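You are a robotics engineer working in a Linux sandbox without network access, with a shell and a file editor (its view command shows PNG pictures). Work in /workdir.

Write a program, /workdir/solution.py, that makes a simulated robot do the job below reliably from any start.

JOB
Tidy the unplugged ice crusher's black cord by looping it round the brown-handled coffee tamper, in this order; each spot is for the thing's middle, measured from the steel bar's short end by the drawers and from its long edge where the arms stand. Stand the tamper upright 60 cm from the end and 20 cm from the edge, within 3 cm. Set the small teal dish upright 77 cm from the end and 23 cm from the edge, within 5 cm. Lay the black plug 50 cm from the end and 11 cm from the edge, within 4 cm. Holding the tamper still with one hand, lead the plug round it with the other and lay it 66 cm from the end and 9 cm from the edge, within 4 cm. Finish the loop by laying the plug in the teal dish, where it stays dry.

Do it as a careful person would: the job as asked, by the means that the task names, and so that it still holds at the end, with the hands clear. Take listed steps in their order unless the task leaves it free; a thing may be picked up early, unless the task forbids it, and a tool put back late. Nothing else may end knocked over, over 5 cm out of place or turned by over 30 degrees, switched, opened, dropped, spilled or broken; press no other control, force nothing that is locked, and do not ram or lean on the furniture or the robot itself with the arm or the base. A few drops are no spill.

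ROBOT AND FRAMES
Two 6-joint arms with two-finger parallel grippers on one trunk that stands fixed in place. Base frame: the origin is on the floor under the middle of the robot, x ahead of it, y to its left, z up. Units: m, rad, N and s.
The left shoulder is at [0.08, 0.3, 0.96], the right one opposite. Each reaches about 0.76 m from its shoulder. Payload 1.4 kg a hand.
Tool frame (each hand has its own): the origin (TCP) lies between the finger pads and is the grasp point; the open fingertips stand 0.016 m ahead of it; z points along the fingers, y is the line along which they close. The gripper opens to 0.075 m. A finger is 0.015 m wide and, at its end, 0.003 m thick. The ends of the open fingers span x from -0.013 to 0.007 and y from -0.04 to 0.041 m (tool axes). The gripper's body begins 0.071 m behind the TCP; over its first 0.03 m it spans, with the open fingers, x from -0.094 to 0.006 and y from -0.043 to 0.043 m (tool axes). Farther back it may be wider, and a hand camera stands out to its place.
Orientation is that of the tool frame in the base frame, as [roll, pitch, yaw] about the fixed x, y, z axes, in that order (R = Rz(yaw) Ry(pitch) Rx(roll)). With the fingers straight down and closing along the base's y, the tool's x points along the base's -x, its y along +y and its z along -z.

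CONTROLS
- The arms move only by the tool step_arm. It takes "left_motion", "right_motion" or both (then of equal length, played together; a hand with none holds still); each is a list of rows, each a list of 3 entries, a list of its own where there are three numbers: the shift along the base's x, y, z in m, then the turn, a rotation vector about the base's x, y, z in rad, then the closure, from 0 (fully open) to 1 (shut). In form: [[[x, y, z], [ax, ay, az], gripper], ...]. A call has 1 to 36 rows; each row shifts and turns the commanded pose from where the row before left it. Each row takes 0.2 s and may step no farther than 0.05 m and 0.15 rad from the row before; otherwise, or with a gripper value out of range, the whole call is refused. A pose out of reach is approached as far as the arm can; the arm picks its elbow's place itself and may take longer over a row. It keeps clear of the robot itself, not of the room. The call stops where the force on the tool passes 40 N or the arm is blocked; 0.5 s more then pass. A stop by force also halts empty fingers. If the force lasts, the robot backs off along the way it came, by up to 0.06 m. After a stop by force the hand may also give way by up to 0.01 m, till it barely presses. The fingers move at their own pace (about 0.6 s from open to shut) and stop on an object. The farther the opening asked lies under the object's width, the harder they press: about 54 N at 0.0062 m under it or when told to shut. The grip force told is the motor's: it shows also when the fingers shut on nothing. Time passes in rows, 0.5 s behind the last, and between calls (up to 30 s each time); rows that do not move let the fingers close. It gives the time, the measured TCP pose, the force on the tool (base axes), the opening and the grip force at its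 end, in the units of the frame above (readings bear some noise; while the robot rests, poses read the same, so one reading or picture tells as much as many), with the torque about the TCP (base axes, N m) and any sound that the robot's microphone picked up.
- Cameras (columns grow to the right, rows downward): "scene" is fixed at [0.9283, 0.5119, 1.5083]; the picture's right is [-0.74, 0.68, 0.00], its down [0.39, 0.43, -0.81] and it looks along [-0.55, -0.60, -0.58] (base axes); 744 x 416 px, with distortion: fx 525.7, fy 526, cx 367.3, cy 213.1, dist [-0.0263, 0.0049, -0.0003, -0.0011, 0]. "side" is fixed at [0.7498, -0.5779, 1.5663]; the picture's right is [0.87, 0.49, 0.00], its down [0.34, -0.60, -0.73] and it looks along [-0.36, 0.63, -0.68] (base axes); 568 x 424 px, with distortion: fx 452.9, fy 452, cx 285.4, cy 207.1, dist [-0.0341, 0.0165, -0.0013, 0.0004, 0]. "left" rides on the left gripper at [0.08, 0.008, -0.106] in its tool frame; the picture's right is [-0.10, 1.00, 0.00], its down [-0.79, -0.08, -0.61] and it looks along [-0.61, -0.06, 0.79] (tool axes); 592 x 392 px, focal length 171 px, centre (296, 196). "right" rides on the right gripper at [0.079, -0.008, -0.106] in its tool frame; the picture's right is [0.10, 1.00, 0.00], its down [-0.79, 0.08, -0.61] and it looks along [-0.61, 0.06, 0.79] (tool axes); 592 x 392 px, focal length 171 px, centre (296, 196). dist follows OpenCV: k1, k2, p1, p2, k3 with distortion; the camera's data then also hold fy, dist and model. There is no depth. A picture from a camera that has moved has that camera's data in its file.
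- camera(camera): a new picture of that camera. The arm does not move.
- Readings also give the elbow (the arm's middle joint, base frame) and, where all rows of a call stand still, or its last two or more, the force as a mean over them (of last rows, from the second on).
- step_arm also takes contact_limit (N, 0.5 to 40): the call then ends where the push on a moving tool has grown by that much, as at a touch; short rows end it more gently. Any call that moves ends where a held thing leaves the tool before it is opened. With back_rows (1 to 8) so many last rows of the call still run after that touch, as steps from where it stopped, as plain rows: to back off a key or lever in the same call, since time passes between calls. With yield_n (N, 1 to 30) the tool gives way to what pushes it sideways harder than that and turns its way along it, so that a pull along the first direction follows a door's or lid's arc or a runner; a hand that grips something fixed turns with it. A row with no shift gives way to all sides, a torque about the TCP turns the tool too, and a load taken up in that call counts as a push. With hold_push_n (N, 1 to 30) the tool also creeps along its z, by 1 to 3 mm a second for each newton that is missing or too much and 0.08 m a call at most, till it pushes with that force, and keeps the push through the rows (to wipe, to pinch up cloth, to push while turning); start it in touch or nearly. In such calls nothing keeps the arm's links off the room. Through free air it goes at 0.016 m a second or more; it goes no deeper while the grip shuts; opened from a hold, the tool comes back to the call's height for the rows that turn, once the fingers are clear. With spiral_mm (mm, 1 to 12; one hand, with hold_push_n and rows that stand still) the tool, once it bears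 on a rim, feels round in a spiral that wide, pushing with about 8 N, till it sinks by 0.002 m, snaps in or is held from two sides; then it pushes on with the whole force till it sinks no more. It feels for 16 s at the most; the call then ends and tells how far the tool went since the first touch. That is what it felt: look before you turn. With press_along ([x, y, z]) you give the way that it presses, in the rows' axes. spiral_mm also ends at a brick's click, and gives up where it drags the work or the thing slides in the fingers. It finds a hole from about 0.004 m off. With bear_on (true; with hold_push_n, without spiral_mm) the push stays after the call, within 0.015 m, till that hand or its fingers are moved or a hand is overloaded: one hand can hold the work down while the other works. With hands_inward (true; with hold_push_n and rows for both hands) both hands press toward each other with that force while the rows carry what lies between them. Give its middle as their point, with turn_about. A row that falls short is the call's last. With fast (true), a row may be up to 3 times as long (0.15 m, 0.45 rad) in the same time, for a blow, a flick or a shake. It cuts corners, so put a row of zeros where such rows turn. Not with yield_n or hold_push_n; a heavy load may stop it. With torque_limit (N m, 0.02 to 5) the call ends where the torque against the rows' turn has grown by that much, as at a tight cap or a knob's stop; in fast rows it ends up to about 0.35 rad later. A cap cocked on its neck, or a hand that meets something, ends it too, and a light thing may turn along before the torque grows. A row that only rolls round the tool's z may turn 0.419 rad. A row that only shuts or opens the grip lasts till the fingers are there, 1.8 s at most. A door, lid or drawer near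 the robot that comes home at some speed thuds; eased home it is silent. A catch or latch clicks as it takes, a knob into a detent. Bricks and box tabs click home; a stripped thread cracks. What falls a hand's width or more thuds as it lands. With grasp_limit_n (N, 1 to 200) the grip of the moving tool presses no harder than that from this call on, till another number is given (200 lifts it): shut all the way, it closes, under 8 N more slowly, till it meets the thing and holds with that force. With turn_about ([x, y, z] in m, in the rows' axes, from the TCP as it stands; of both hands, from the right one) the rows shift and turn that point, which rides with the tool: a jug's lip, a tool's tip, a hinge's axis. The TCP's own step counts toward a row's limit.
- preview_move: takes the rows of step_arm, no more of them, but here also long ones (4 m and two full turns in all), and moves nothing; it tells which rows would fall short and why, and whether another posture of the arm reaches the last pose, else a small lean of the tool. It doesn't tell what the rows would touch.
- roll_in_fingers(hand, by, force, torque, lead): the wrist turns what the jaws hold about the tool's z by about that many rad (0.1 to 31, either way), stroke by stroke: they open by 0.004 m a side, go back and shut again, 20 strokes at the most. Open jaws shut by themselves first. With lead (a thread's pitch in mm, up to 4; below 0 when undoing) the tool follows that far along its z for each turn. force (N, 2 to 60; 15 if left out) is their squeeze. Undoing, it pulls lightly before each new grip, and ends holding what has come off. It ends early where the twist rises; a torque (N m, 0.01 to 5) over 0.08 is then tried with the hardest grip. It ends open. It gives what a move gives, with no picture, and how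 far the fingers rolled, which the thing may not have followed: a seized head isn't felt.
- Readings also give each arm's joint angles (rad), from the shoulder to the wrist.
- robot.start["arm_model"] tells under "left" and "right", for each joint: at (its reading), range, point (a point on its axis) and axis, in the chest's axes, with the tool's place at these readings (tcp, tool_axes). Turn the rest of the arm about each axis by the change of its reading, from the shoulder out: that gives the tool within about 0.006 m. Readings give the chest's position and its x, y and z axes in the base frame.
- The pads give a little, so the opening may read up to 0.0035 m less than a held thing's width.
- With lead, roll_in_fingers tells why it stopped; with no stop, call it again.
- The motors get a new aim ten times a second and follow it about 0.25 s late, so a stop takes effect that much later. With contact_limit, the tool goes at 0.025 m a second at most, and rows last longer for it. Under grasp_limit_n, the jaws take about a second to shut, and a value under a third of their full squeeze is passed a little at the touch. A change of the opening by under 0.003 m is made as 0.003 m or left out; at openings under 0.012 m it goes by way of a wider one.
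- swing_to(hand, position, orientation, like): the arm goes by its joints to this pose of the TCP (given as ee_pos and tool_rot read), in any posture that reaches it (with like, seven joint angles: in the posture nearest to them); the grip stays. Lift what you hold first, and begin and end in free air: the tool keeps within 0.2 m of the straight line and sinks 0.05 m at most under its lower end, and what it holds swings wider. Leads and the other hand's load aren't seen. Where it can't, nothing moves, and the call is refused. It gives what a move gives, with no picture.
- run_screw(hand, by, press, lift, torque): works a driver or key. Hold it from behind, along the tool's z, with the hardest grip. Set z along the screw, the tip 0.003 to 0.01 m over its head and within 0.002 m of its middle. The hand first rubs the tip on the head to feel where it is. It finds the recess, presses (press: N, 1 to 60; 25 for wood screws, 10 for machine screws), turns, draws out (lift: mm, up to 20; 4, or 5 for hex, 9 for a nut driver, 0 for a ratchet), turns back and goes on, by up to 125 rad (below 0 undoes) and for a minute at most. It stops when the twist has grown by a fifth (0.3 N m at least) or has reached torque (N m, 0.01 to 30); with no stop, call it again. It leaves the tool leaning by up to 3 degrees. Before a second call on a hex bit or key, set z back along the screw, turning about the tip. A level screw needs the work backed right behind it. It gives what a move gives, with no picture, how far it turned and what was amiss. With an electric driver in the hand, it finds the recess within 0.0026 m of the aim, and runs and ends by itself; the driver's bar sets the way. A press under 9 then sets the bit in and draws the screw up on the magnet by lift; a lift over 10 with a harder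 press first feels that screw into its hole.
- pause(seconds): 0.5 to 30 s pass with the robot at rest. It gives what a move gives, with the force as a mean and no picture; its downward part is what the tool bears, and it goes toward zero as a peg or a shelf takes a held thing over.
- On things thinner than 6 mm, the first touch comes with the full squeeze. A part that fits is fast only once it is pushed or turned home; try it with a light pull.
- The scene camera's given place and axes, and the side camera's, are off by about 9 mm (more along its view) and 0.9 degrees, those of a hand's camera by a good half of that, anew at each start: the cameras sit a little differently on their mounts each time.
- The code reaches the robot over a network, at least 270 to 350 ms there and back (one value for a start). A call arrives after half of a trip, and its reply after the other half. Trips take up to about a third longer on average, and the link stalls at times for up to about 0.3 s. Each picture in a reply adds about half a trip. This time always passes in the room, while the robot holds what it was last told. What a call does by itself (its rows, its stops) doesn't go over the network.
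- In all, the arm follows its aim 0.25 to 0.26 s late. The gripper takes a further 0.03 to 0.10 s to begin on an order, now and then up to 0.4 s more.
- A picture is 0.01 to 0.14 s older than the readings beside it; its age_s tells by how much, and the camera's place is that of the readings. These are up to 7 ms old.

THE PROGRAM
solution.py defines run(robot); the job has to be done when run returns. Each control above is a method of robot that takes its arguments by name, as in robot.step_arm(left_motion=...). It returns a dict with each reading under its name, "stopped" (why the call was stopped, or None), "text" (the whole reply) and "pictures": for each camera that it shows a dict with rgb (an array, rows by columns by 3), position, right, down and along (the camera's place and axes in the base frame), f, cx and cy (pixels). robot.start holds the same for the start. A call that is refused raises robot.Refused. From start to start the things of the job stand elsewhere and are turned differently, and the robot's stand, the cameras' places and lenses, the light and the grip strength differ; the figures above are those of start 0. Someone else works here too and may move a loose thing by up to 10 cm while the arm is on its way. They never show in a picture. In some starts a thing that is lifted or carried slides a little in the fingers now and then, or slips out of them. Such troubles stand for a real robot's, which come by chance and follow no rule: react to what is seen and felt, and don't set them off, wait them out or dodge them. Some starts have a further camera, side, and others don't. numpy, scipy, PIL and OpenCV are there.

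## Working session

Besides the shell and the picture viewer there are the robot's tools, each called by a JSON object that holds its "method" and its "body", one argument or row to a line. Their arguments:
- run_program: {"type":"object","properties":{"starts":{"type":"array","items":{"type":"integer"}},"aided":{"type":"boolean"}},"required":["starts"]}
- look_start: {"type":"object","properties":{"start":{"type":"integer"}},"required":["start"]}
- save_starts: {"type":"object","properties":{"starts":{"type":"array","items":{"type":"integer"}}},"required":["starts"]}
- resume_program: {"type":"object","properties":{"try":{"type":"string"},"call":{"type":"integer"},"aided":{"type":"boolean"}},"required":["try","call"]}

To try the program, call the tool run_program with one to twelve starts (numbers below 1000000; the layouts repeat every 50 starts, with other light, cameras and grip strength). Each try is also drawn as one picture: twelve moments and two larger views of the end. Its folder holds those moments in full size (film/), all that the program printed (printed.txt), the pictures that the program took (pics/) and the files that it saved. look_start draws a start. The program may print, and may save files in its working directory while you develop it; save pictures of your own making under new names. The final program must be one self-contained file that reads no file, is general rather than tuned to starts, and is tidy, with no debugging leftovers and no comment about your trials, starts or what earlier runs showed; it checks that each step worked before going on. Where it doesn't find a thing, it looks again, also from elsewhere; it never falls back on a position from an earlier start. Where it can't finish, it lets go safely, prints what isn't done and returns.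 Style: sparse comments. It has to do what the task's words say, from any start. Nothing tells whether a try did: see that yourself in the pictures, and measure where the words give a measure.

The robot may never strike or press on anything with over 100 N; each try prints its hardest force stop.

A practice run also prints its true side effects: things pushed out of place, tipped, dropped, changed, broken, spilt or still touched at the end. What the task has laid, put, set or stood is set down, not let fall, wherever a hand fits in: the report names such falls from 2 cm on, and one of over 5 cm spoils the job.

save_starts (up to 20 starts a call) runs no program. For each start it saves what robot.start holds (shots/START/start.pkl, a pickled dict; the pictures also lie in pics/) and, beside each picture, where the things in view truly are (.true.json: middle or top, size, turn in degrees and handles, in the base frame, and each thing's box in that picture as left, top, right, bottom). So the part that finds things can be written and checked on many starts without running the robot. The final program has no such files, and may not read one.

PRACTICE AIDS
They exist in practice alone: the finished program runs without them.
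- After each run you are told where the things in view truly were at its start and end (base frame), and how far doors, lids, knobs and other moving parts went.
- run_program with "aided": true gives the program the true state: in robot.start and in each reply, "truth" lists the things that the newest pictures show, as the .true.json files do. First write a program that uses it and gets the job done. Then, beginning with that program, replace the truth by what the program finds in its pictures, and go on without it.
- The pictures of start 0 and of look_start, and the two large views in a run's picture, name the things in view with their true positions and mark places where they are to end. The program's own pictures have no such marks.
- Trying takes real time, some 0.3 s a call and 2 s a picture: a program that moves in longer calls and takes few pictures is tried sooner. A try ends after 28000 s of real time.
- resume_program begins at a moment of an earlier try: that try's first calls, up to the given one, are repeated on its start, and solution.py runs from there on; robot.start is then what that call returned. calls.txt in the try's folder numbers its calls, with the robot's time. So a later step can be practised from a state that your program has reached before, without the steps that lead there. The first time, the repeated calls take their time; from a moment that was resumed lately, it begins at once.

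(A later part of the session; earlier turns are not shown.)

View /workdir/view/m.png

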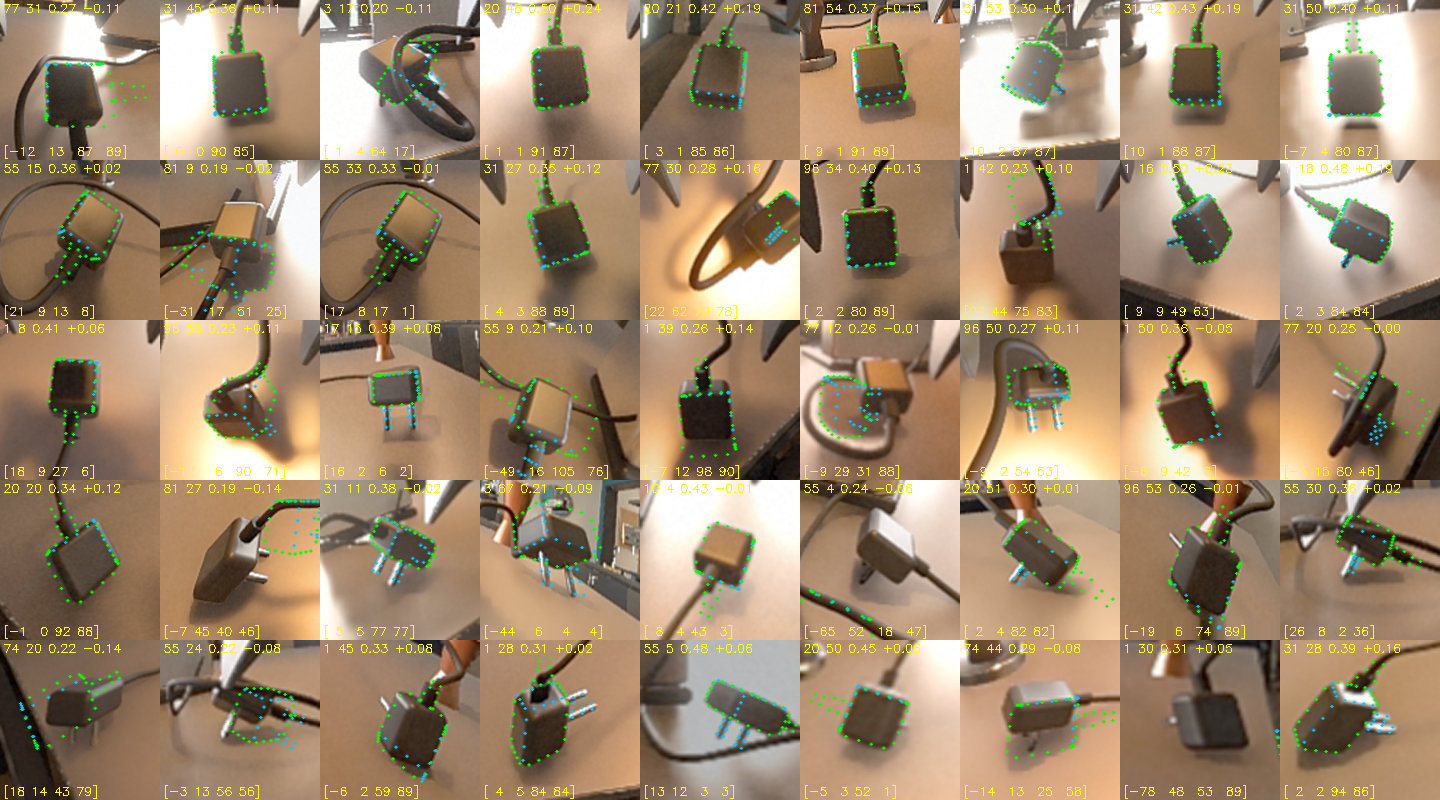

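```bash
cd /workdir && ls && ls src dev && wc -l src/*.py && cat build.sh && cat src/a_head.py src/b_world.py src/c_arm.py
```

```text
build.sh
dev
pics
runs
shots
solution.py
src
src_v1
src_v2
start0
summ.py
view
dev:
aided1.py
aided2.py
aided3.py
cal.py
cal10.py
cal2.py
cal3.py
cal4.py
cal5.py
cal6.py
cal7.py
cal8.py
cal9.py
common.py
cords.py
core.py
devlog.py
e1.py
e2.py
exp1.py
exp2.py
exp3.py
exp4.py
exp5.py
fing.py
fing2.py
fing3.py
hand.py
handed.pkl
k1.py
k2.py
k3.py
k4.py
k5.py
k6.py
lastpics.py
lev_020.pkl
lev_021.pkl
lib0.py
lib1.py
manh.py
mk_th.py
mock.py
mont.py
mont2.py
msum.sh
orth.py
ov.py
p1.py
pics.py
pp.py
pp1.py
pp2.py
pp3.py
pp4.py
pp5.py
pp6.py
pp7.py
pp8.py
pp9.py
pr1.py
pr2.py
pr3.py
prc.py
pref_0.pkl
pref_1.pkl
prof.py
pt_0.pkl
pt_1.pkl
r1.py
r10.py
r11.py
r12.py
r13.py
r14.py
r15.py
r16.py
r17.py
r18.py
r19.py
r2.py
r20.py
r3.py
r4.py
r5.py
r6.py
r7.py
r8.py
r9.py
rod.py
rt_0.pkl
rt_1.pkl
seq.py
shapes.pkl
shapes.py
sil.py
state.pkl
t1.py
t2.py
t3.py
thtab.py
tp_020.pkl
tp_021.pkl
track.py

src:
a_head.py
b_world.py
c_arm.py
d_plan.py
e_view.py
f_eyes.py
g_job.py
   75 src/a_head.py
   80 src/b_world.py
  112 src/c_arm.py
  398 src/d_plan.py
  154 src/e_view.py
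  196 src/f_eyes.py
  300 src/g_job.py
 1315 total
cat src/a_head.py dev/devlog.py src/b_world.py src/c_arm.py src/d_plan.py dev/thtab.py dev/aided3.py src/g_job.py > solution.py
"""Loop the ice crusher's cord round the tamper and lay its plug in the dish."""
from dataclasses import dataclass, field

import cv2
import numpy as np
from scipy import ndimage, optimize, sparse
from scipy.sparse import csgraph
from scipy.spatial import distance
from scipy.spatial.transform import Rotation

TOP = 0.9
UP = np.array([0.0, 0.0, 1.0])
OPEN = 0.075
SIDES = ("left", "right")

# Spots as (from the long edge, from the short end).
TAMPER_SPOT, DISH_SPOT = (0.20, 0.60), (0.23, 0.77)
FIRST_SPOT, SECOND_SPOT = (0.11, 0.50), (0.09, 0.66)
# The bar's fronts stand 2 cm proud of its top; spots are measured from between the two.
PROUD = 0.015


class Trouble(Exception):
    pass


class Slipped(Trouble):
    pass


class Displaced(Trouble):
    pass


def unit(v):
    return v / np.maximum(np.linalg.norm(v, axis=-1, keepdims=True), 1e-9)


def wrap(angle):
    return (angle + np.pi) % (2 * np.pi) - np.pi


def turn(vector):
    vector = np.asarray(vector, float)
    return Rotation.from_rotvec(vector.reshape(-1, 3)).as_matrix().reshape(vector.shape + (3,))


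def yawed(angle):
    return turn(np.multiply.outer(angle, UP))


def heading(angle):
    return np.stack([np.cos(angle), np.sin(angle), np.zeros_like(angle)], -1)


def apply(R, v):
    return np.einsum("...ij,...j->...i", R, v)


def pointing(azimuth, tilt):
    """Tool axes with the fingers tilted from straight down toward an azimuth, closing level."""
    return yawed(azimuth) @ turn(np.multiply.outer(tilt, [0, -1, 0])) @ np.diag([-1.0, 1, -1])


def bearing(v):
    return np.arctan2(v[..., 1], v[..., 0])


def grid(*axes):
    return np.stack(np.meshgrid(*axes, indexing="ij"), -1).reshape(-1, len(axes))


def apart(a, b):
    return np.linalg.norm((np.asarray(a) - b)[..., :2], axis=-1)


# ---------------------------------------------------------------- what stands on the bar

# Radius and height; width in the grip, and the opening that lets go.
SIZES = {"tamper": (0.0275, 0.088, 0.036, OPEN), "dish": (0.045, 0.037, 0.004, 0.035),
         "plug": (0.027, 0.045, 0.036, 0.06), "jigger": (0.024, 0.086, 0, 0)}
CRUSHER = np.array([0.25, 0.19, 0.32])
DISH_FLOOR = 0.007
# The cord's length, where it leaves the crusher's front, and how far from the plug's middle it ends.
CORD, OUTLET, RELIEF = 0.415, np.array([-0.005, -0.07, 0.05]), 0.031


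@dataclass
class Thing:
    name: str
    at: np.ndarray
    score: float = 1.0
    middle: np.ndarray = None
    axes: np.ndarray = None
    twist: float = None

    def __post_init__(self):
        self.radius, self.height, self.held, self.release = SIZES[self.name]


@dataclass
class World:
    lip: float = 0.3
    end: float = None
    crusher: np.ndarray = None
    things: dict = field(default_factory=dict)
    cord: np.ndarray = None

    def spot(self, measures):
        return np.array([self.lip - PROUD + measures[0], self.end + measures[1], TOP])

    def measures(self, at):
        return (at - self.spot((0, 0)))[..., :2]

    @property
    def anchor(self):
        return self.crusher + OUTLET

    def tethered(self, at, twists):
        """The nearest places that the cord lets the plug have at these twists."""
        out = (at + RELIEF * heading(twists) - self.anchor) * [1, 1, 0]
        bend = np.abs(twists - bearing(-out))
        reach = CORD - 0.016 - 0.022 * (bend - np.sin(bend))
        return at - unit(out) * np.maximum(apart(out, 0) - reach, 0)[:, None]

    def room(self, centres, radii, touching=(), exempt=0):
        """Distance of balls from the things; the first `exempt` balls may touch those named."""
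        room = np.full(centres.shape[:-1], 0.1)
        for thing in self.things.values():
            gap = np.hypot(np.maximum(apart(centres, thing.at) - thing.radius, 0),
                           np.maximum(centres[..., 2] - thing.at[2] - thing.height, 0)) - radii
            if thing.name in touching:
                gap[..., :exempt] = 0.1
                gap += 0.01
            room = np.minimum(room, gap)
        if self.crusher is not None:
            outside = np.abs(centres - self.crusher - CRUSHER * [0.5, 0, 0.5]) - CRUSHER / 2
            room = np.minimum(room, np.linalg.norm(np.maximum(outside, 0), axis=-1) - radii)
        return room

    def sweep(self, thing, track, into=()):
        """A cost for carrying a thing's foot along this track."""
        cost = 0.0
        for other in self.things.values():
            if other.name not in (thing.name, *into):
                gap = apart(track, other.at) - thing.radius - other.radius
                gap = np.maximum(gap, track[:, 2] - other.at[2] - other.height)
                if gap.min() < min(0.004, gap[0] - 0.002, gap[-1] - 0.002):
                    return np.inf
                cost += 6 * (np.maximum(1 - gap / 0.03, 0) ** 2).mean()
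        return cost

    def on_cord(self, thing, centres, radii):
        return 0.0


# ---------------------------------------------------------------- arms

FINGER_BALLS = np.array([(-0.003, 0.002, 0.008, 0.008), (-0.008, 0.005, -0.012, 0.013),
                         (-0.014, 0.011, -0.038, 0.02), (-0.012, 0.016, -0.06, 0.02),
                         (-0.045, 0.01, -0.058, 0.02), (-0.075, 0.01, -0.066, 0.017)])
HAND_BALLS = np.array([(x, y, -0.088, 0.027) for x in (-0.018, -0.07) for y in (-0.025, 0.025)]
                      + [(-0.044, 0, -0.125, 0.036), (-0.044, 0, -0.166, 0.045), (0.015, 0, -0.12, 0.013),
                         (0.045, 0, -0.12, 0.013), (0.086, -0.01, -0.114, 0.02), (0.086, 0.01, -0.114, 0.02)])
TIPS = 4
CAMERA = np.array([0.08, 0, -0.106])


class Arm:
    """Kinematics in true poses, which differ from the readings by a bias in each joint."""

    def __init__(self, side, model, chest, read):
        used = [i for i, axis in enumerate(model["axis"]) if any(axis)]
        self.side = side
        self.at, self.limits = np.array(model["at"])[used], np.array(model["range"])[used]
        self.points, self.axes = np.array(model["point"])[used] + chest, unit(np.array(model["axis"])[used])
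        self.tcp = np.array(model["tcp"]) + chest
        self.tool = Rotation.from_matrix(np.transpose(model["tool_axes"])).as_matrix()
        at, axes = self.points, self.axes
        wrist = at[5] + axes[5] * ((at[4] - at[5]) @ axes[5])
        self.base, self.wrist = at[0], (wrist - self.tcp) @ self.tool
        self.links = np.linalg.norm([at[2] - at[1], at[3] - at[2], wrist - at[3]], axis=1)
        self.signs = np.sign([axes[0, 2], -1, -1, -1, axes[4] @ np.cross(self.tool[:, 2], axes[1]),
                              axes[5] @ self.tool[:, 2]])
        self.zero = self._chain(self.tcp, self.tool)[0]
        self.bias, self.drift = np.zeros(6), np.zeros(3)
        self.read, self.width, self.closure = read, OPEN, 0.0
        self.rest = self.joints(*read)[0]

    def _chain(self, p, R):
        wrist, along = p + R @ self.wrist, R[..., 2]
        out = unit((wrist - self.base) * [1, 1, 0])
        across = np.cross(UP, out)
        sideways = (along * across).sum(-1)
        down = unit(along - sideways[..., None] * across)
        knuckle = wrist - self.links[2] * down
        shoulder = np.r_[self.base[:2], self.points[1, 2]] + apart(self.points[1], self.base) * out
        run, rise = ((knuckle - shoulder) * out).sum(-1), (knuckle - shoulder)[..., 2]
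        span, (a, b) = np.hypot(run, rise), self.links[:2]
        upper = np.arctan2(rise, run) + np.arccos(np.clip((a * a + span ** 2 - b * b) / (2 * a * span), -1, 1))
        bend = -np.arccos(np.clip((span ** 2 - a * a - b * b) / (2 * a * b), -1, 1))
        back = np.cross(across, down)
        angles = np.stack([np.arctan2(out[..., 1], out[..., 0]), upper, bend,
                           np.arctan2(down[..., 2], (down * out).sum(-1)) - upper - bend,
                           np.arcsin(np.clip(sideways, -1, 1)),
                           np.arctan2(-(R[..., 1] * back).sum(-1), (R[..., 0] * back).sum(-1))], -1)
        elbow = shoulder + a * (np.cos(upper)[..., None] * out + np.sin(upper)[..., None] * UP)
        return angles, a + b - span, elbow, knuckle, wrist - 0.065 * back

    def _reach(self, q):
        p, R = self.tcp, self.tool
        for i in reversed(range(6)):
            step = turn(np.multiply.outer(q[..., i] - self.at[i], self.axes[i]))
            p, R = self.points[i] + apply(step, p - self.points[i]), step @ R
        return p, R

    def _angles(self, p, R):
        angles, slack = self._chain(p, R)[:2]
        middle = self.limits.mean(1)
        return middle + wrap(self.at + self.signs * (angles - self.zero) - middle), slack

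    def _error(self, q):
        (p, R), (true_p, true_R) = self._reach(q), self.pose_at(q)
        return true_p - p, true_R @ np.swapaxes(R, -1, -2)

    def set_bias(self, bias):
        """The readings give the tool's place rightly in the posture of rest, whatever the bias."""
        self.bias, self.drift = bias, self._reach(self.rest + bias)[0] - self._reach(self.rest)[0]

    def joint_axes(self):
        R = self._reach(self._angles(*self.read)[0] + 1e-3 * np.eye(7, 6))[1]
        return Rotation.from_matrix(R[:6] @ R[6].T).as_rotvec() / 1e-3

    def to_read(self, p, R):
        shift, skew = self._error(self.joints(p, R)[0])
        return p - shift, np.swapaxes(skew, -1, -2) @ R

    @property
    def pose(self):
        shift, skew = self._error(self._angles(*self.read)[0])
        return self.read[0] + shift, skew @ self.read[1]

    def joints(self, p, R):
        """Joint angles, and the room left to the limits of reach in metres (negative: out of reach)."""
        q, slack = self._angles(p + self.drift, R)
        q = q - self.bias
        room = np.minimum(q - self.limits[:, 0], self.limits[:, 1] - q).min(-1)
        return q, np.minimum(slack - 0.005, 0.08 * (room - 0.08))

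    def pose_at(self, q):
        p, R = self._reach(q + self.bias)
        return p - self.drift, R

    def balls(self, p, R, width):
        """Balls that cover hand and forearm, the fingertips first."""
        fingers = np.repeat(FINGER_BALLS + [0, width / 2, 0, 0], 2, 0)
        fingers[::2, 1] *= -1
        hand = np.vstack([fingers, HAND_BALLS])
        elbow, knuckle, motor = (joint - self.drift for joint in self._chain(p + self.drift, R)[2:])
        limb = np.stack([motor] + [knuckle + t * (elbow - knuckle) for t in np.linspace(0, 1, 5)], -2)
        centres = np.concatenate([p[..., None, :] + np.einsum("...ij,nj->...ni", R, hand[:, :3]), limb], -2)
        return centres, np.r_[hand[:, 3], 0.045, np.full(5, 0.05)]

    def outward(self, reach, azimuth, z, tilt):
        azimuth = np.radians(azimuth)
        return np.r_[self.base[:2], z] + reach * heading(azimuth), pointing(azimuth, np.radians(tilt))
```

```bash
cd /workdir && cat src/d_plan.py
```

```text
# ---------------------------------------------------------------- planning

ARMS_APART = 0.01
SPINS = np.radians(np.arange(-260, 141, 10))


@dataclass
class Grasps:
    """Candidate tool poses at a thing."""
    p: np.ndarray
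    R: np.ndarray
    cost: np.ndarray
    opening: float

    def __getitem__(self, index):
        return Grasps(self.p[index], self.R[index], self.cost[index], self.opening)


@dataclass
class Move:
    cost: float
    p: np.ndarray
    R: np.ndarray
    opening: float
    spins: np.ndarray = None
    track: np.ndarray = None
    marks: list = None

    def part(self, first, last):
        return self.p[first:last + 1], self.R[first:last + 1]


def aimed(closing, most_askew, tilts):
    """Tool axes that close about along a line, with how far each is askew of it."""
    azimuth, tilt = np.radians(grid(np.arange(-180, 180, 6), tilts)).T
    along = pointing(azimuth, tilt)[..., 2][(tilt > 0) | (azimuth == 0)]
    askew = np.abs(np.arcsin(np.clip(along @ closing, -1, 1)))
    along, askew = along[askew < most_askew], askew[askew < most_askew]
    y = unit(closing - along * (along @ closing)[:, None])
    R = np.stack([np.cross(y, along), y, along], -1)
    return np.concatenate([R, R * [-1, -1, 1]]), np.tile(askew, 2)


def tamper_grasps(tamper, height=0.068, rolls=(0,)):
    azimuth, tilt, roll = np.radians(grid(np.arange(-110, 111, 4), np.arange(14, 80, 4), rolls)).T
    R = pointing(azimuth, tilt) @ yawed(roll)
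    return Grasps(np.tile(tamper.at + height * UP, (len(R), 1)), R, (tilt - 0.8) ** 2 + 3 * roll ** 2, OPEN)


def dish_grasps(dish):
    found = []
    for out in heading(np.radians(np.arange(0, 360, 10))):
        down = unit(-0.017 * out - 0.037 * UP)
        R, askew = aimed(unit(0.037 * out - 0.017 * UP), 0.35, np.arange(15, 66, 3))
        lean = np.arccos(np.clip(R[..., 2] @ down, -1, 1))
        p = np.tile(dish.at + 0.0435 * out + 0.037 * UP + 0.006 * down, (len(R), 1))
        found.append([a[lean < 0.75] for a in (p, R, 12 * askew ** 2 + 2 * lean ** 2)])
    return Grasps(*map(np.concatenate, zip(*found)), 0.04)


def plug_grasps(plug):
    found = []
    for axis, penalty in ((0, 0.0), (2, 0.6), (1, 2.5)):
        closing = plug.axes[:, axis]
        if abs(closing[2]) < 0.6:
            R, askew = aimed(closing, 0.6, np.arange(0, 60, 4))
            p = plug.middle - 0.002 * R[..., 2]
            dip = 0.016 * -R[:, 2, 2] + 0.04 * np.abs(R[:, 2, 1]) + 0.01 * np.abs(R[:, 2, 0])
            p[:, 2] = np.maximum(p[:, 2], TOP + 0.004 + dip)
            found.append((p, R, penalty + 5 * askew ** 2 + 0.5 * (1 + R[:, 2, 2]) + 60 * (p[:, 2] - plug.middle[2])))
    return Grasps(*map(np.concatenate, zip(*found)), OPEN)


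def backed_off(p, R, by=0.065):
    return p + by * unit(0.5 * UP - R[..., 2]), R


def line(start, end, count):
    t = np.linspace(0, 1, count)[:, None]
    swing = Rotation.from_matrix(end[1] @ start[1].T).as_rotvec()
    return start[0] + t * (end[0] - start[0]), turn(t * swing) @ start[1]


def swings(R):
    return Rotation.from_matrix(R[1:] @ R[:-1].transpose(0, 2, 1)).as_rotvec()


class Planner:
    def __init__(self, world, arms):
        self.world, self.arms = world, arms

    def gaps(self, arm, p, R, width, touching=(), other=None):
        """Room between the arm and the bar's top, and between the arm and all else."""
        centres, radii = arm.balls(p, R, width)
        world = self.world
        off_edge = np.maximum(world.lip - 0.02 - centres[..., 0], 0)
        floor = np.hypot(off_edge, np.maximum(centres[..., 2] - TOP, 0)) - radii
        floor[..., TIPS:] -= 0.005
        rest = world.room(centres, radii, touching, 3 * TIPS)
        mate = self.arms.get(SIDES[arm.side == "left"])
        if mate is None:
            return floor.min(-1), rest.min(-1)
        near, size = mate.balls(*(other or mate.pose), mate.width)
        flat = centres.reshape(-1, 3)
        close = np.linalg.norm(flat - near.mean(0), axis=1) < 0.4
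        between = np.full(len(flat), 0.1)
        if close.any():
            between[close] = (distance.cdist(flat[close], near) - size).min(1) - ARMS_APART
        between = between.reshape(centres.shape[:-1]) - radii
        return floor.min(-1), np.minimum(rest, between).min(-1)

    def strain(self, arm, p, R, width, touching=(), other=None):
        """A cost for standing at these poses; infinite where the arm can't."""
        reach = arm.joints(p, R)[1]
        cost = np.full(reach.shape, np.inf)
        ok = reach > 0
        if ok.any():
            floor, rest = self.gaps(arm, p[ok], R[ok], width, touching, other)
            tight = 3 * np.maximum(1 - rest / 0.03, 0) ** 2 + np.maximum(1 - reach[ok] / 0.015, 0) ** 2
            cost[ok] = np.where((floor > -0.001) & (rest > -0.003), tight, np.inf)
        return cost

    def feasible(self, arm, thing, grasps, keep=250):
        grasps = grasps[arm.joints(grasps.p, grasps.R)[1] > 0]
        grasps.cost = (grasps.cost + self.strain(arm, grasps.p, grasps.R, grasps.opening, (thing.name,))
                       + 0.3 * self.strain(arm, *backed_off(grasps.p, grasps.R), grasps.opening, (thing.name,))
                       + self.world.on_cord(thing, *arm.balls(grasps.p, grasps.R, grasps.opening)))
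        order = np.argsort(grasps.cost)
        order = order[np.isfinite(grasps.cost[order])]
        return grasps[order[::max(1, len(order) // (4 * keep))][:4 * keep]]

    def carry(self, thing, grasp, goal, spin, bow, lift=0.015):
        """Tool poses from the grasp to the goal: up, across on a bow, down."""
        t = np.linspace(0, 1, 17)
        travel = goal - thing.at
        track = thing.at + np.outer(t, travel) + np.outer(bow * 4 * t * (1 - t), np.cross(UP, unit(travel))) + lift * UP
        track = np.vstack([thing.at, track, goal])
        spun = yawed(spin * np.r_[0, t, 1])
        return track + apply(spun, grasp[0] - thing.at), spun @ grasp[1], track

    def transfer(self, arm, thing, grasps, goal):
        """The cheapest grasp and carry that bring a round thing to the goal."""
        grasps = self.feasible(arm, thing, grasps)
        touching = (thing.name,)
        index, spin = grid(np.arange(len(grasps.p)), np.radians(np.arange(-96, 97, 8))).T
        index = index.astype(int)
        p, R = goal + apply(yawed(spin), grasps.p[index] - thing.at), yawed(spin) @ grasps.R[index]
        cost = np.where(arm.joints(p, R)[1] > 0, grasps.cost[index] + 0.1 * spin ** 2, np.inf)
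        order = np.argsort(cost)[:min(np.isfinite(cost).sum(), 4000)]
        cost = (cost[order] + self.strain(arm, p[order], R[order], thing.release, touching)
                + 0.3 * self.strain(arm, *backed_off(p[order], R[order]), thing.release, touching))
        best = None
        for k in np.argsort(cost)[:60]:
            if not np.isfinite(cost[k]) or best and cost[k] > best.cost:
                break
            i = index[order[k]]
            for rank, bow in enumerate((0, 0.04, -0.04, 0.09, -0.09)):
                *path, track = self.carry(thing, (grasps.p[i], grasps.R[i]), goal, spin[order[k]], bow)
                total = (cost[k] + 0.1 * rank + self.strain(arm, *path, thing.held, touching).mean()
                         + self.world.sweep(thing, track))
                if np.isfinite(total) and (best is None or total < best.cost):
                    best = Move(total, *path, grasps.opening)
        return best

    def eased(self, arm, plug, grasps, place, live):
        """Poses that hold the plug over a place after each turn, leaning it where reach demands, and that lean."""
        i, j = np.nonzero(live)
        middle = (place + plug.middle - plug.at)[j]
        spun = yawed(SPINS)[j]
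        offset, R = apply(spun, grasps.p[i] - plug.middle), spun @ grasps.R[i]
        tilt = np.interp(apart(middle, arm.base), [0.3, 0.45, 0.58, 0.66], [0.1, 0.3, 0.65, 0.85])
        easy = pointing(bearing(middle - arm.base), tilt)[..., 2]
        full = unit(np.cross(R[..., 2], easy)) * np.arccos(np.clip((R[..., 2] * easy).sum(-1, keepdims=True), -1, 1))
        poses = np.zeros(live.shape + (3,)), np.zeros(live.shape + (3, 3)), np.zeros(live.shape)
        best, k = np.full(len(i), -np.inf), np.arange(len(i))
        for share in (0, 0.2, 0.4, 0.65, 0.9):
            leant, lean = turn(share * full[k]), share * np.linalg.norm(full[k], axis=1)
            rise = np.minimum(2 * lean, 1) * max(TOP + 0.032 - plug.middle[2], 0.003)
            trial = middle[k] + apply(leant, offset[k]) + rise[:, None] * UP, leant @ R[k], lean
            reach = arm.joints(*trial[:2])[1]
            better = reach > np.where(best[k] > 0, best[k] + 0.004, best[k])
            for kept, new in zip(poses, trial):
                kept[i[k[better]], j[k[better]]] = new[better]
            best[k[better]] = reach[better]
            k = k[best[k] < 0.011]
            if not len(k):
                break
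        return poses

    def endings(self, arm, plug, row, touching):
        """Grasps on the plug, and what it costs to let go at this row's place after each turn."""
        grasps = self.feasible(arm, plug, plug_grasps(plug), 150)
        live = np.tile(np.abs(SPINS - row[3] / 2) < np.abs(row[3] / 2) + 0.9, (len(grasps.p), 1))
        if not live.any():
            return grasps, None, None, np.full(live.shape, np.inf)
        p, R, lean = self.eased(arm, plug, grasps, self.world.tethered(row[:3], plug.twist + SPINS), live)
        cost = np.where(live, row[4] * (SPINS - row[3]) ** 2 + 6 * lean ** 2, np.inf)
        for back, weight in ((0, 1), (0.065, 0.3)):
            live = np.isfinite(cost)
            cost[live] += weight * self.strain(arm, *backed_off(p[live], R[live], back), plug.release, touching)
        return grasps, p, R, cost

    def lead(self, arm, plug, way, into=()):
        """The cheapest grasp and turns that take the plug along rows of (place, wished turn, weight of the wish)."""
        counts = np.maximum(np.linalg.norm(np.diff(way[:, :3], axis=0), axis=1) / 0.025, np.abs(np.diff(way[:, 3])) / 0.4)
        marks = np.r_[0, np.cumsum(np.maximum(np.ceil(counts), 1))].astype(int)
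        rows = np.stack([np.interp(np.arange(marks[-1] + 1), marks, column) for column in way.T], 1)
        touching = ("plug", *into)
        grasps, _, _, ending = self.endings(arm, plug, way[-1], touching)
        promise = grasps.cost + ending.min(1)
        order = np.argsort(promise)[:np.isfinite(promise).sum()]
        if not len(order):
            return None
        order = order[np.unique((np.linspace(0, 1, 70) ** 2 * (len(order) - 1)).astype(int))]
        grasps = grasps[order]
        total = np.where(SPINS == 0, grasps.cost[:, None], np.inf)
        change = np.abs(SPINS[:, None] - SPINS)
        change = np.where(change < 0.55, 0.3 * change ** 2, np.inf)
        trace = []
        for k, row in enumerate(rows[1:], 1):
            options = total[:, None] + (change if 1 < k < marks[-1] else np.where(change > 0, np.inf, 0))
            total = options.min(2) + row[4] * (SPINS - row[3]) ** 2
            live = total < total.min() + 15
            if not live.any():
                return None
            places = self.world.tethered(row[:3], plug.twist + SPINS) if k > 1 else np.tile(row[:3], (len(SPINS), 1))
            p, R, lean = self.eased(arm, plug, grasps, places, live)
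            total[~live] = np.inf
            total[live] += 0.3 * self.strain(arm, p[live], R[live], plug.held, touching) + 0.4 * lean[live] ** 2
            trace.append((options.argmin(2), p, R, places, lean))
        total += ending[order]
        if not np.isfinite(total).any():
            return None
        i, j = np.unravel_index(total.argmin(), total.shape)
        steps = []
        for came, p, R, places, lean in reversed(trace):
            steps.insert(0, (p[i, j], R[i, j], SPINS[j], places[j], lean[i, j]))
            j = came[i, j]
        p, R, spins, track, lean = map(np.array, zip((grasps.p[i], grasps.R[i], 0, plug.at, 0), *steps))
        NOTE("twists", np.degrees(plug.twist + spins[marks]).round(), "lean", np.degrees(lean[marks]).round(), total.min())  #DEV
        return Move(total.min(), p, R, OPEN, spins, track, marks)

    def poke(self, arm, tips, mates):
        """Poses that put the shut fingertips on these points, clear of the other arm at its poses."""
        leans = np.radians(grid(np.arange(-40, 31, 10), np.arange(21, 56, 3)))
        R = pointing(bearing(tips - arm.base)[:, None] + leans[:, 0], np.broadcast_to(leans[:, 1], (len(tips), len(leans))))
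        p = tips[:, None] - 0.016 * R[..., 2] - 0.007 * R[..., 0, None][..., 2, :] * UP
        change = 12 * ((leans[:, None] - leans) ** 2).sum(-1)
        total, trace = np.zeros(len(leans)), []
        for k in range(len(tips)):
            reach = arm.joints(p[k], R[k])[1]
            gap = self.gaps(arm, p[k], R[k], 0, other=(mates[0][k], mates[1][k]))[1]
            trace.append((total + change).argmin(1))
            total = ((total + change).min(1) + leans[:, 1] + 0.5 * np.abs(leans[:, 0] + 0.15) + 100 * np.maximum(0.028 - gap, 0)
                     + 60 * np.maximum(0.025 - reach, 0) + np.where((reach > 0) & (gap > -0.003), 0, np.inf))
        if not np.isfinite(total).any():
            raise Trouble("there is no room to bend the cord")
        index = [total.argmin()]
        for came in reversed(trace[1:]):
            index.insert(0, came[index[0]])
        p, R = p[np.arange(len(tips)), index], R[np.arange(len(tips)), index]
        NOTE("poke", np.degrees(leans[index]).T.round(), np.array([self.gaps(arm, p[k], R[k], 0, other=(mates[0][k], mates[1][k]))[1] for k in range(len(p))]))  #DEV
        return p, R

    def hold(self, arm, tamper, mate, row):
        """The grasp on the tamper that leaves the other arm room to lay the plug at this row's place."""
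        grasps = tamper_grasps(tamper, 0.073, (-60, -45, -30, -15, 0, 15, 30))
        grasps.p -= 0.006 * grasps.R[..., 2]
        grasps.cost *= 0.1
        grasps = self.feasible(arm, tamper, grasps, 150)
        plug = self.world.things["plug"]
        takes, p, R, cost = Planner(self.world, {}).endings(mate, plug, row, ("plug",))
        cost += takes.cost[:, None]
        live = cost < cost.min(initial=1e3) + 3.5
        if not live.any() or not len(grasps.p):
            return None
        step = max(1, live.sum() // 250)
        mine, sizes = arm.balls(grasps.p, grasps.R, tamper.held)
        theirs, radii = mate.balls(p[live][::step], R[live][::step], plug.release)
        gap = np.array([(distance.cdist(mine.reshape(-1, 3), balls) - radii).min(1) for balls in theirs])
        gap = (gap.reshape(len(theirs), -1, len(sizes)) - sizes).min(2)
        total = cost[live][::step, None] + 150 * np.maximum(0.04 - gap, 0) + 0.5 * grasps.cost
        k = total.min(0).argmin()
        NOTE("hold gap", gap[total[:, k].argmin(), k], grasps.R[k, :, 2])  #DEV
        return Move(total[:, k].min(), grasps.p[k:k + 1], grasps.R[k:k + 1], OPEN)

    def vantage(self, arm, at, far=0.27, aside=0.0):
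        """A pose from which the hand's camera looks steeply down on a place, past the fingers."""
        swing, steep, off = np.radians(grid(np.arange(-60, 61, 15), np.arange(15, 66, 5), np.arange(4, 25, 4))).T
        azimuth = bearing(at - arm.base) + swing
        R = pointing(azimuth, steep - off)
        p = at - far * pointing(azimuth, steep)[..., 2] - apply(R, CAMERA)
        cost = self.strain(arm, p, R, OPEN) + 2 * steep + 6 * (off - 0.2) ** 2 + (swing - aside) ** 2
        cost += 100 * np.maximum(TOP + 0.1 - p[:, 2], 0)
        if np.isfinite(cost.min()) or far > 0.6:
            return p[cost.argmin()], R[cost.argmin()]
        return self.vantage(arm, at, far + 0.06, aside)

    def route(self, arm, p, R):
        """A free path by the joints to this pose, by way of up to two other postures."""
        start, end = arm.joints(*arm.pose)[0], arm.joints(p, R)[0]
        ends = arm.pose_at(np.array([start, end]))
        floor, rest = (gap.min() for gap in self.gaps(arm, *ends, arm.width))
        rng = np.random.default_rng(0)
        t = np.linspace(0, 1, 10)[:-1, None, None]
        best = (np.inf, None)
        for spread, count in ((0, 1), (0.2, 120), (0.45, 200)):
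            raised = np.array([0, -0.6, 0, 0, 0, 0]) * spread
            noise = spread * (rng.normal(size=(count, 6)) + 0.5 * rng.normal(size=(2, count, 6))) + raised
            share = rng.uniform(0, 0.35, (count, 1))
            knots = [start, start + share * (end - start) + noise[0], end - share * (end - start) + noise[1], end]
            knots = [np.broadcast_to(np.clip(k, *arm.limits.T), (count, 6)) for k in knots]
            q = np.concatenate([a + t * (b - a) for a, b in zip(knots, knots[1:])] + [knots[-1][None]])
            path = arm.pose_at(q)
            below, around = self.gaps(arm, *path, arm.width)
            back, reach = arm.joints(*path)
            steps = np.linalg.norm(np.diff(path[0], axis=0), axis=-1)
            squeeze = np.maximum(1 - np.minimum(below, around) / 0.035, 0) ** 2
            cost = (steps * (1 + 12 * squeeze[1:])).sum(0) + 0.04 * np.linalg.norm(np.diff(q, axis=0), axis=-1).sum(0)
            ok = ((below.min(0) > min(floor - 0.002, 0.008)) & (around.min(0) > min(rest - 0.002, 0.012))
                  & (reach.min(0) > min(reach[0, 0], reach[-1, 0], 0) - 0.001) & (np.abs(back - q).max((0, 2)) < 0.05))
            cost[~ok] = np.inf
            k = cost.argmin()
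            if cost[k] < best[0]:
                best = cost[k], (path[0][:, k], path[1][:, k])
            if best[1] is not None and (spread > 0 or squeeze.max() < 0.05):
                return best[1]
        raise Trouble(f"the {arm.side} arm has no free way")


# ---------------------------------------------------------------- moving

def reading(reply, side):
    return np.array(reply[f"{side}_ee_pos"]), Rotation.from_euler("xyz", reply[f"{side}_tool_rot"]).as_matrix()


class Rig:
    def __init__(self, robot):
        self.robot, start = robot, robot.start
        self.arms = {side: Arm(side, start["arm_model"][side], np.array(start["chest position"]), reading(start, side))
                     for side in SIDES}

    def note(self, reply):
        for side, arm in self.arms.items():
            arm.read, arm.width = reading(reply, side), reply[f"{side}_gripper_width"]
        return reply

    def send(self, rows, **options):
        reply = self.note(self.robot.step_arm(**{f"{arm.side}_motion": rows[arm] for arm in rows}, **options))
        for arm in rows: LOG("step", arm.side, len(rows[arm]), reply)  #DEV
        return reply["stopped"]

    def together(self, paths, speed, **options):
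        """Runs arms along true poses in step, at so many metres a row; tells why it stopped early, if it did."""
        knots, effort = {}, 1e-6
        for arm, path in paths.items():
            p, R = arm.to_read(*path)
            p, R = np.vstack([arm.read[0], p]), np.concatenate([arm.read[1][None], R])
            knots[arm] = p, R, swings(R)
            effort = np.maximum(effort, np.maximum(np.linalg.norm(np.diff(p, axis=0), axis=1) / speed,
                                                   np.linalg.norm(swings(R), axis=1) / min(0.13, 6 * speed)))
        clock = np.r_[0, np.cumsum(effort)]
        at = np.interp(np.linspace(0, clock[-1], int(np.ceil(clock[-1])) + 1), clock, np.arange(len(clock)))
        k = np.minimum(at.astype(int), len(effort) - 1)
        t = (at - k)[:, None]
        rows, aims = {}, {}
        for arm, (p, R, swing) in knots.items():
            aims[arm] = p[k] + t * (p[k + 1] - p[k])
            rows[arm] = [[shift.tolist(), swung.tolist(), arm.closure]
                         for shift, swung in zip(np.diff(aims[arm], axis=0), swings(turn(t * swing[k]) @ R[k]))]
        for first in range(0, len(at) - 1, 36):
            stopped = self.send({arm: rows[arm][first:first + 36] for arm in rows}, **options)
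            if stopped:
                return stopped
            if first + 37 < len(at) and any(np.linalg.norm(arm.read[0] - aims[arm][first + 36]) > 0.03 for arm in rows):
                return "fell short"
        return None

    def follow(self, arm, path, speed, **options):
        return self.together({arm: path}, speed, **options)

    def straight(self, arm, p, R, speed=0.012, within=0.003, tries=3):
        for _ in range(tries):
            stopped = self.follow(arm, line(arm.pose, (p, R), 2), speed)
            if stopped or np.linalg.norm(arm.pose[0] - p) < within:
                return stopped
        return None

    def fingers(self, arm, opening, force=200):
        arm.closure = float(np.clip(1 - opening / OPEN, 0, 1))
        self.send({arm: [[[0, 0, 0], [0, 0, 0], arm.closure]] * 3}, grasp_limit_n=force)

    def picture(self, camera):
        reply = self.robot.camera(camera=camera)
        LOG("pic", camera, 0, reply)  #DEV
        return reply["pictures"][camera]
```

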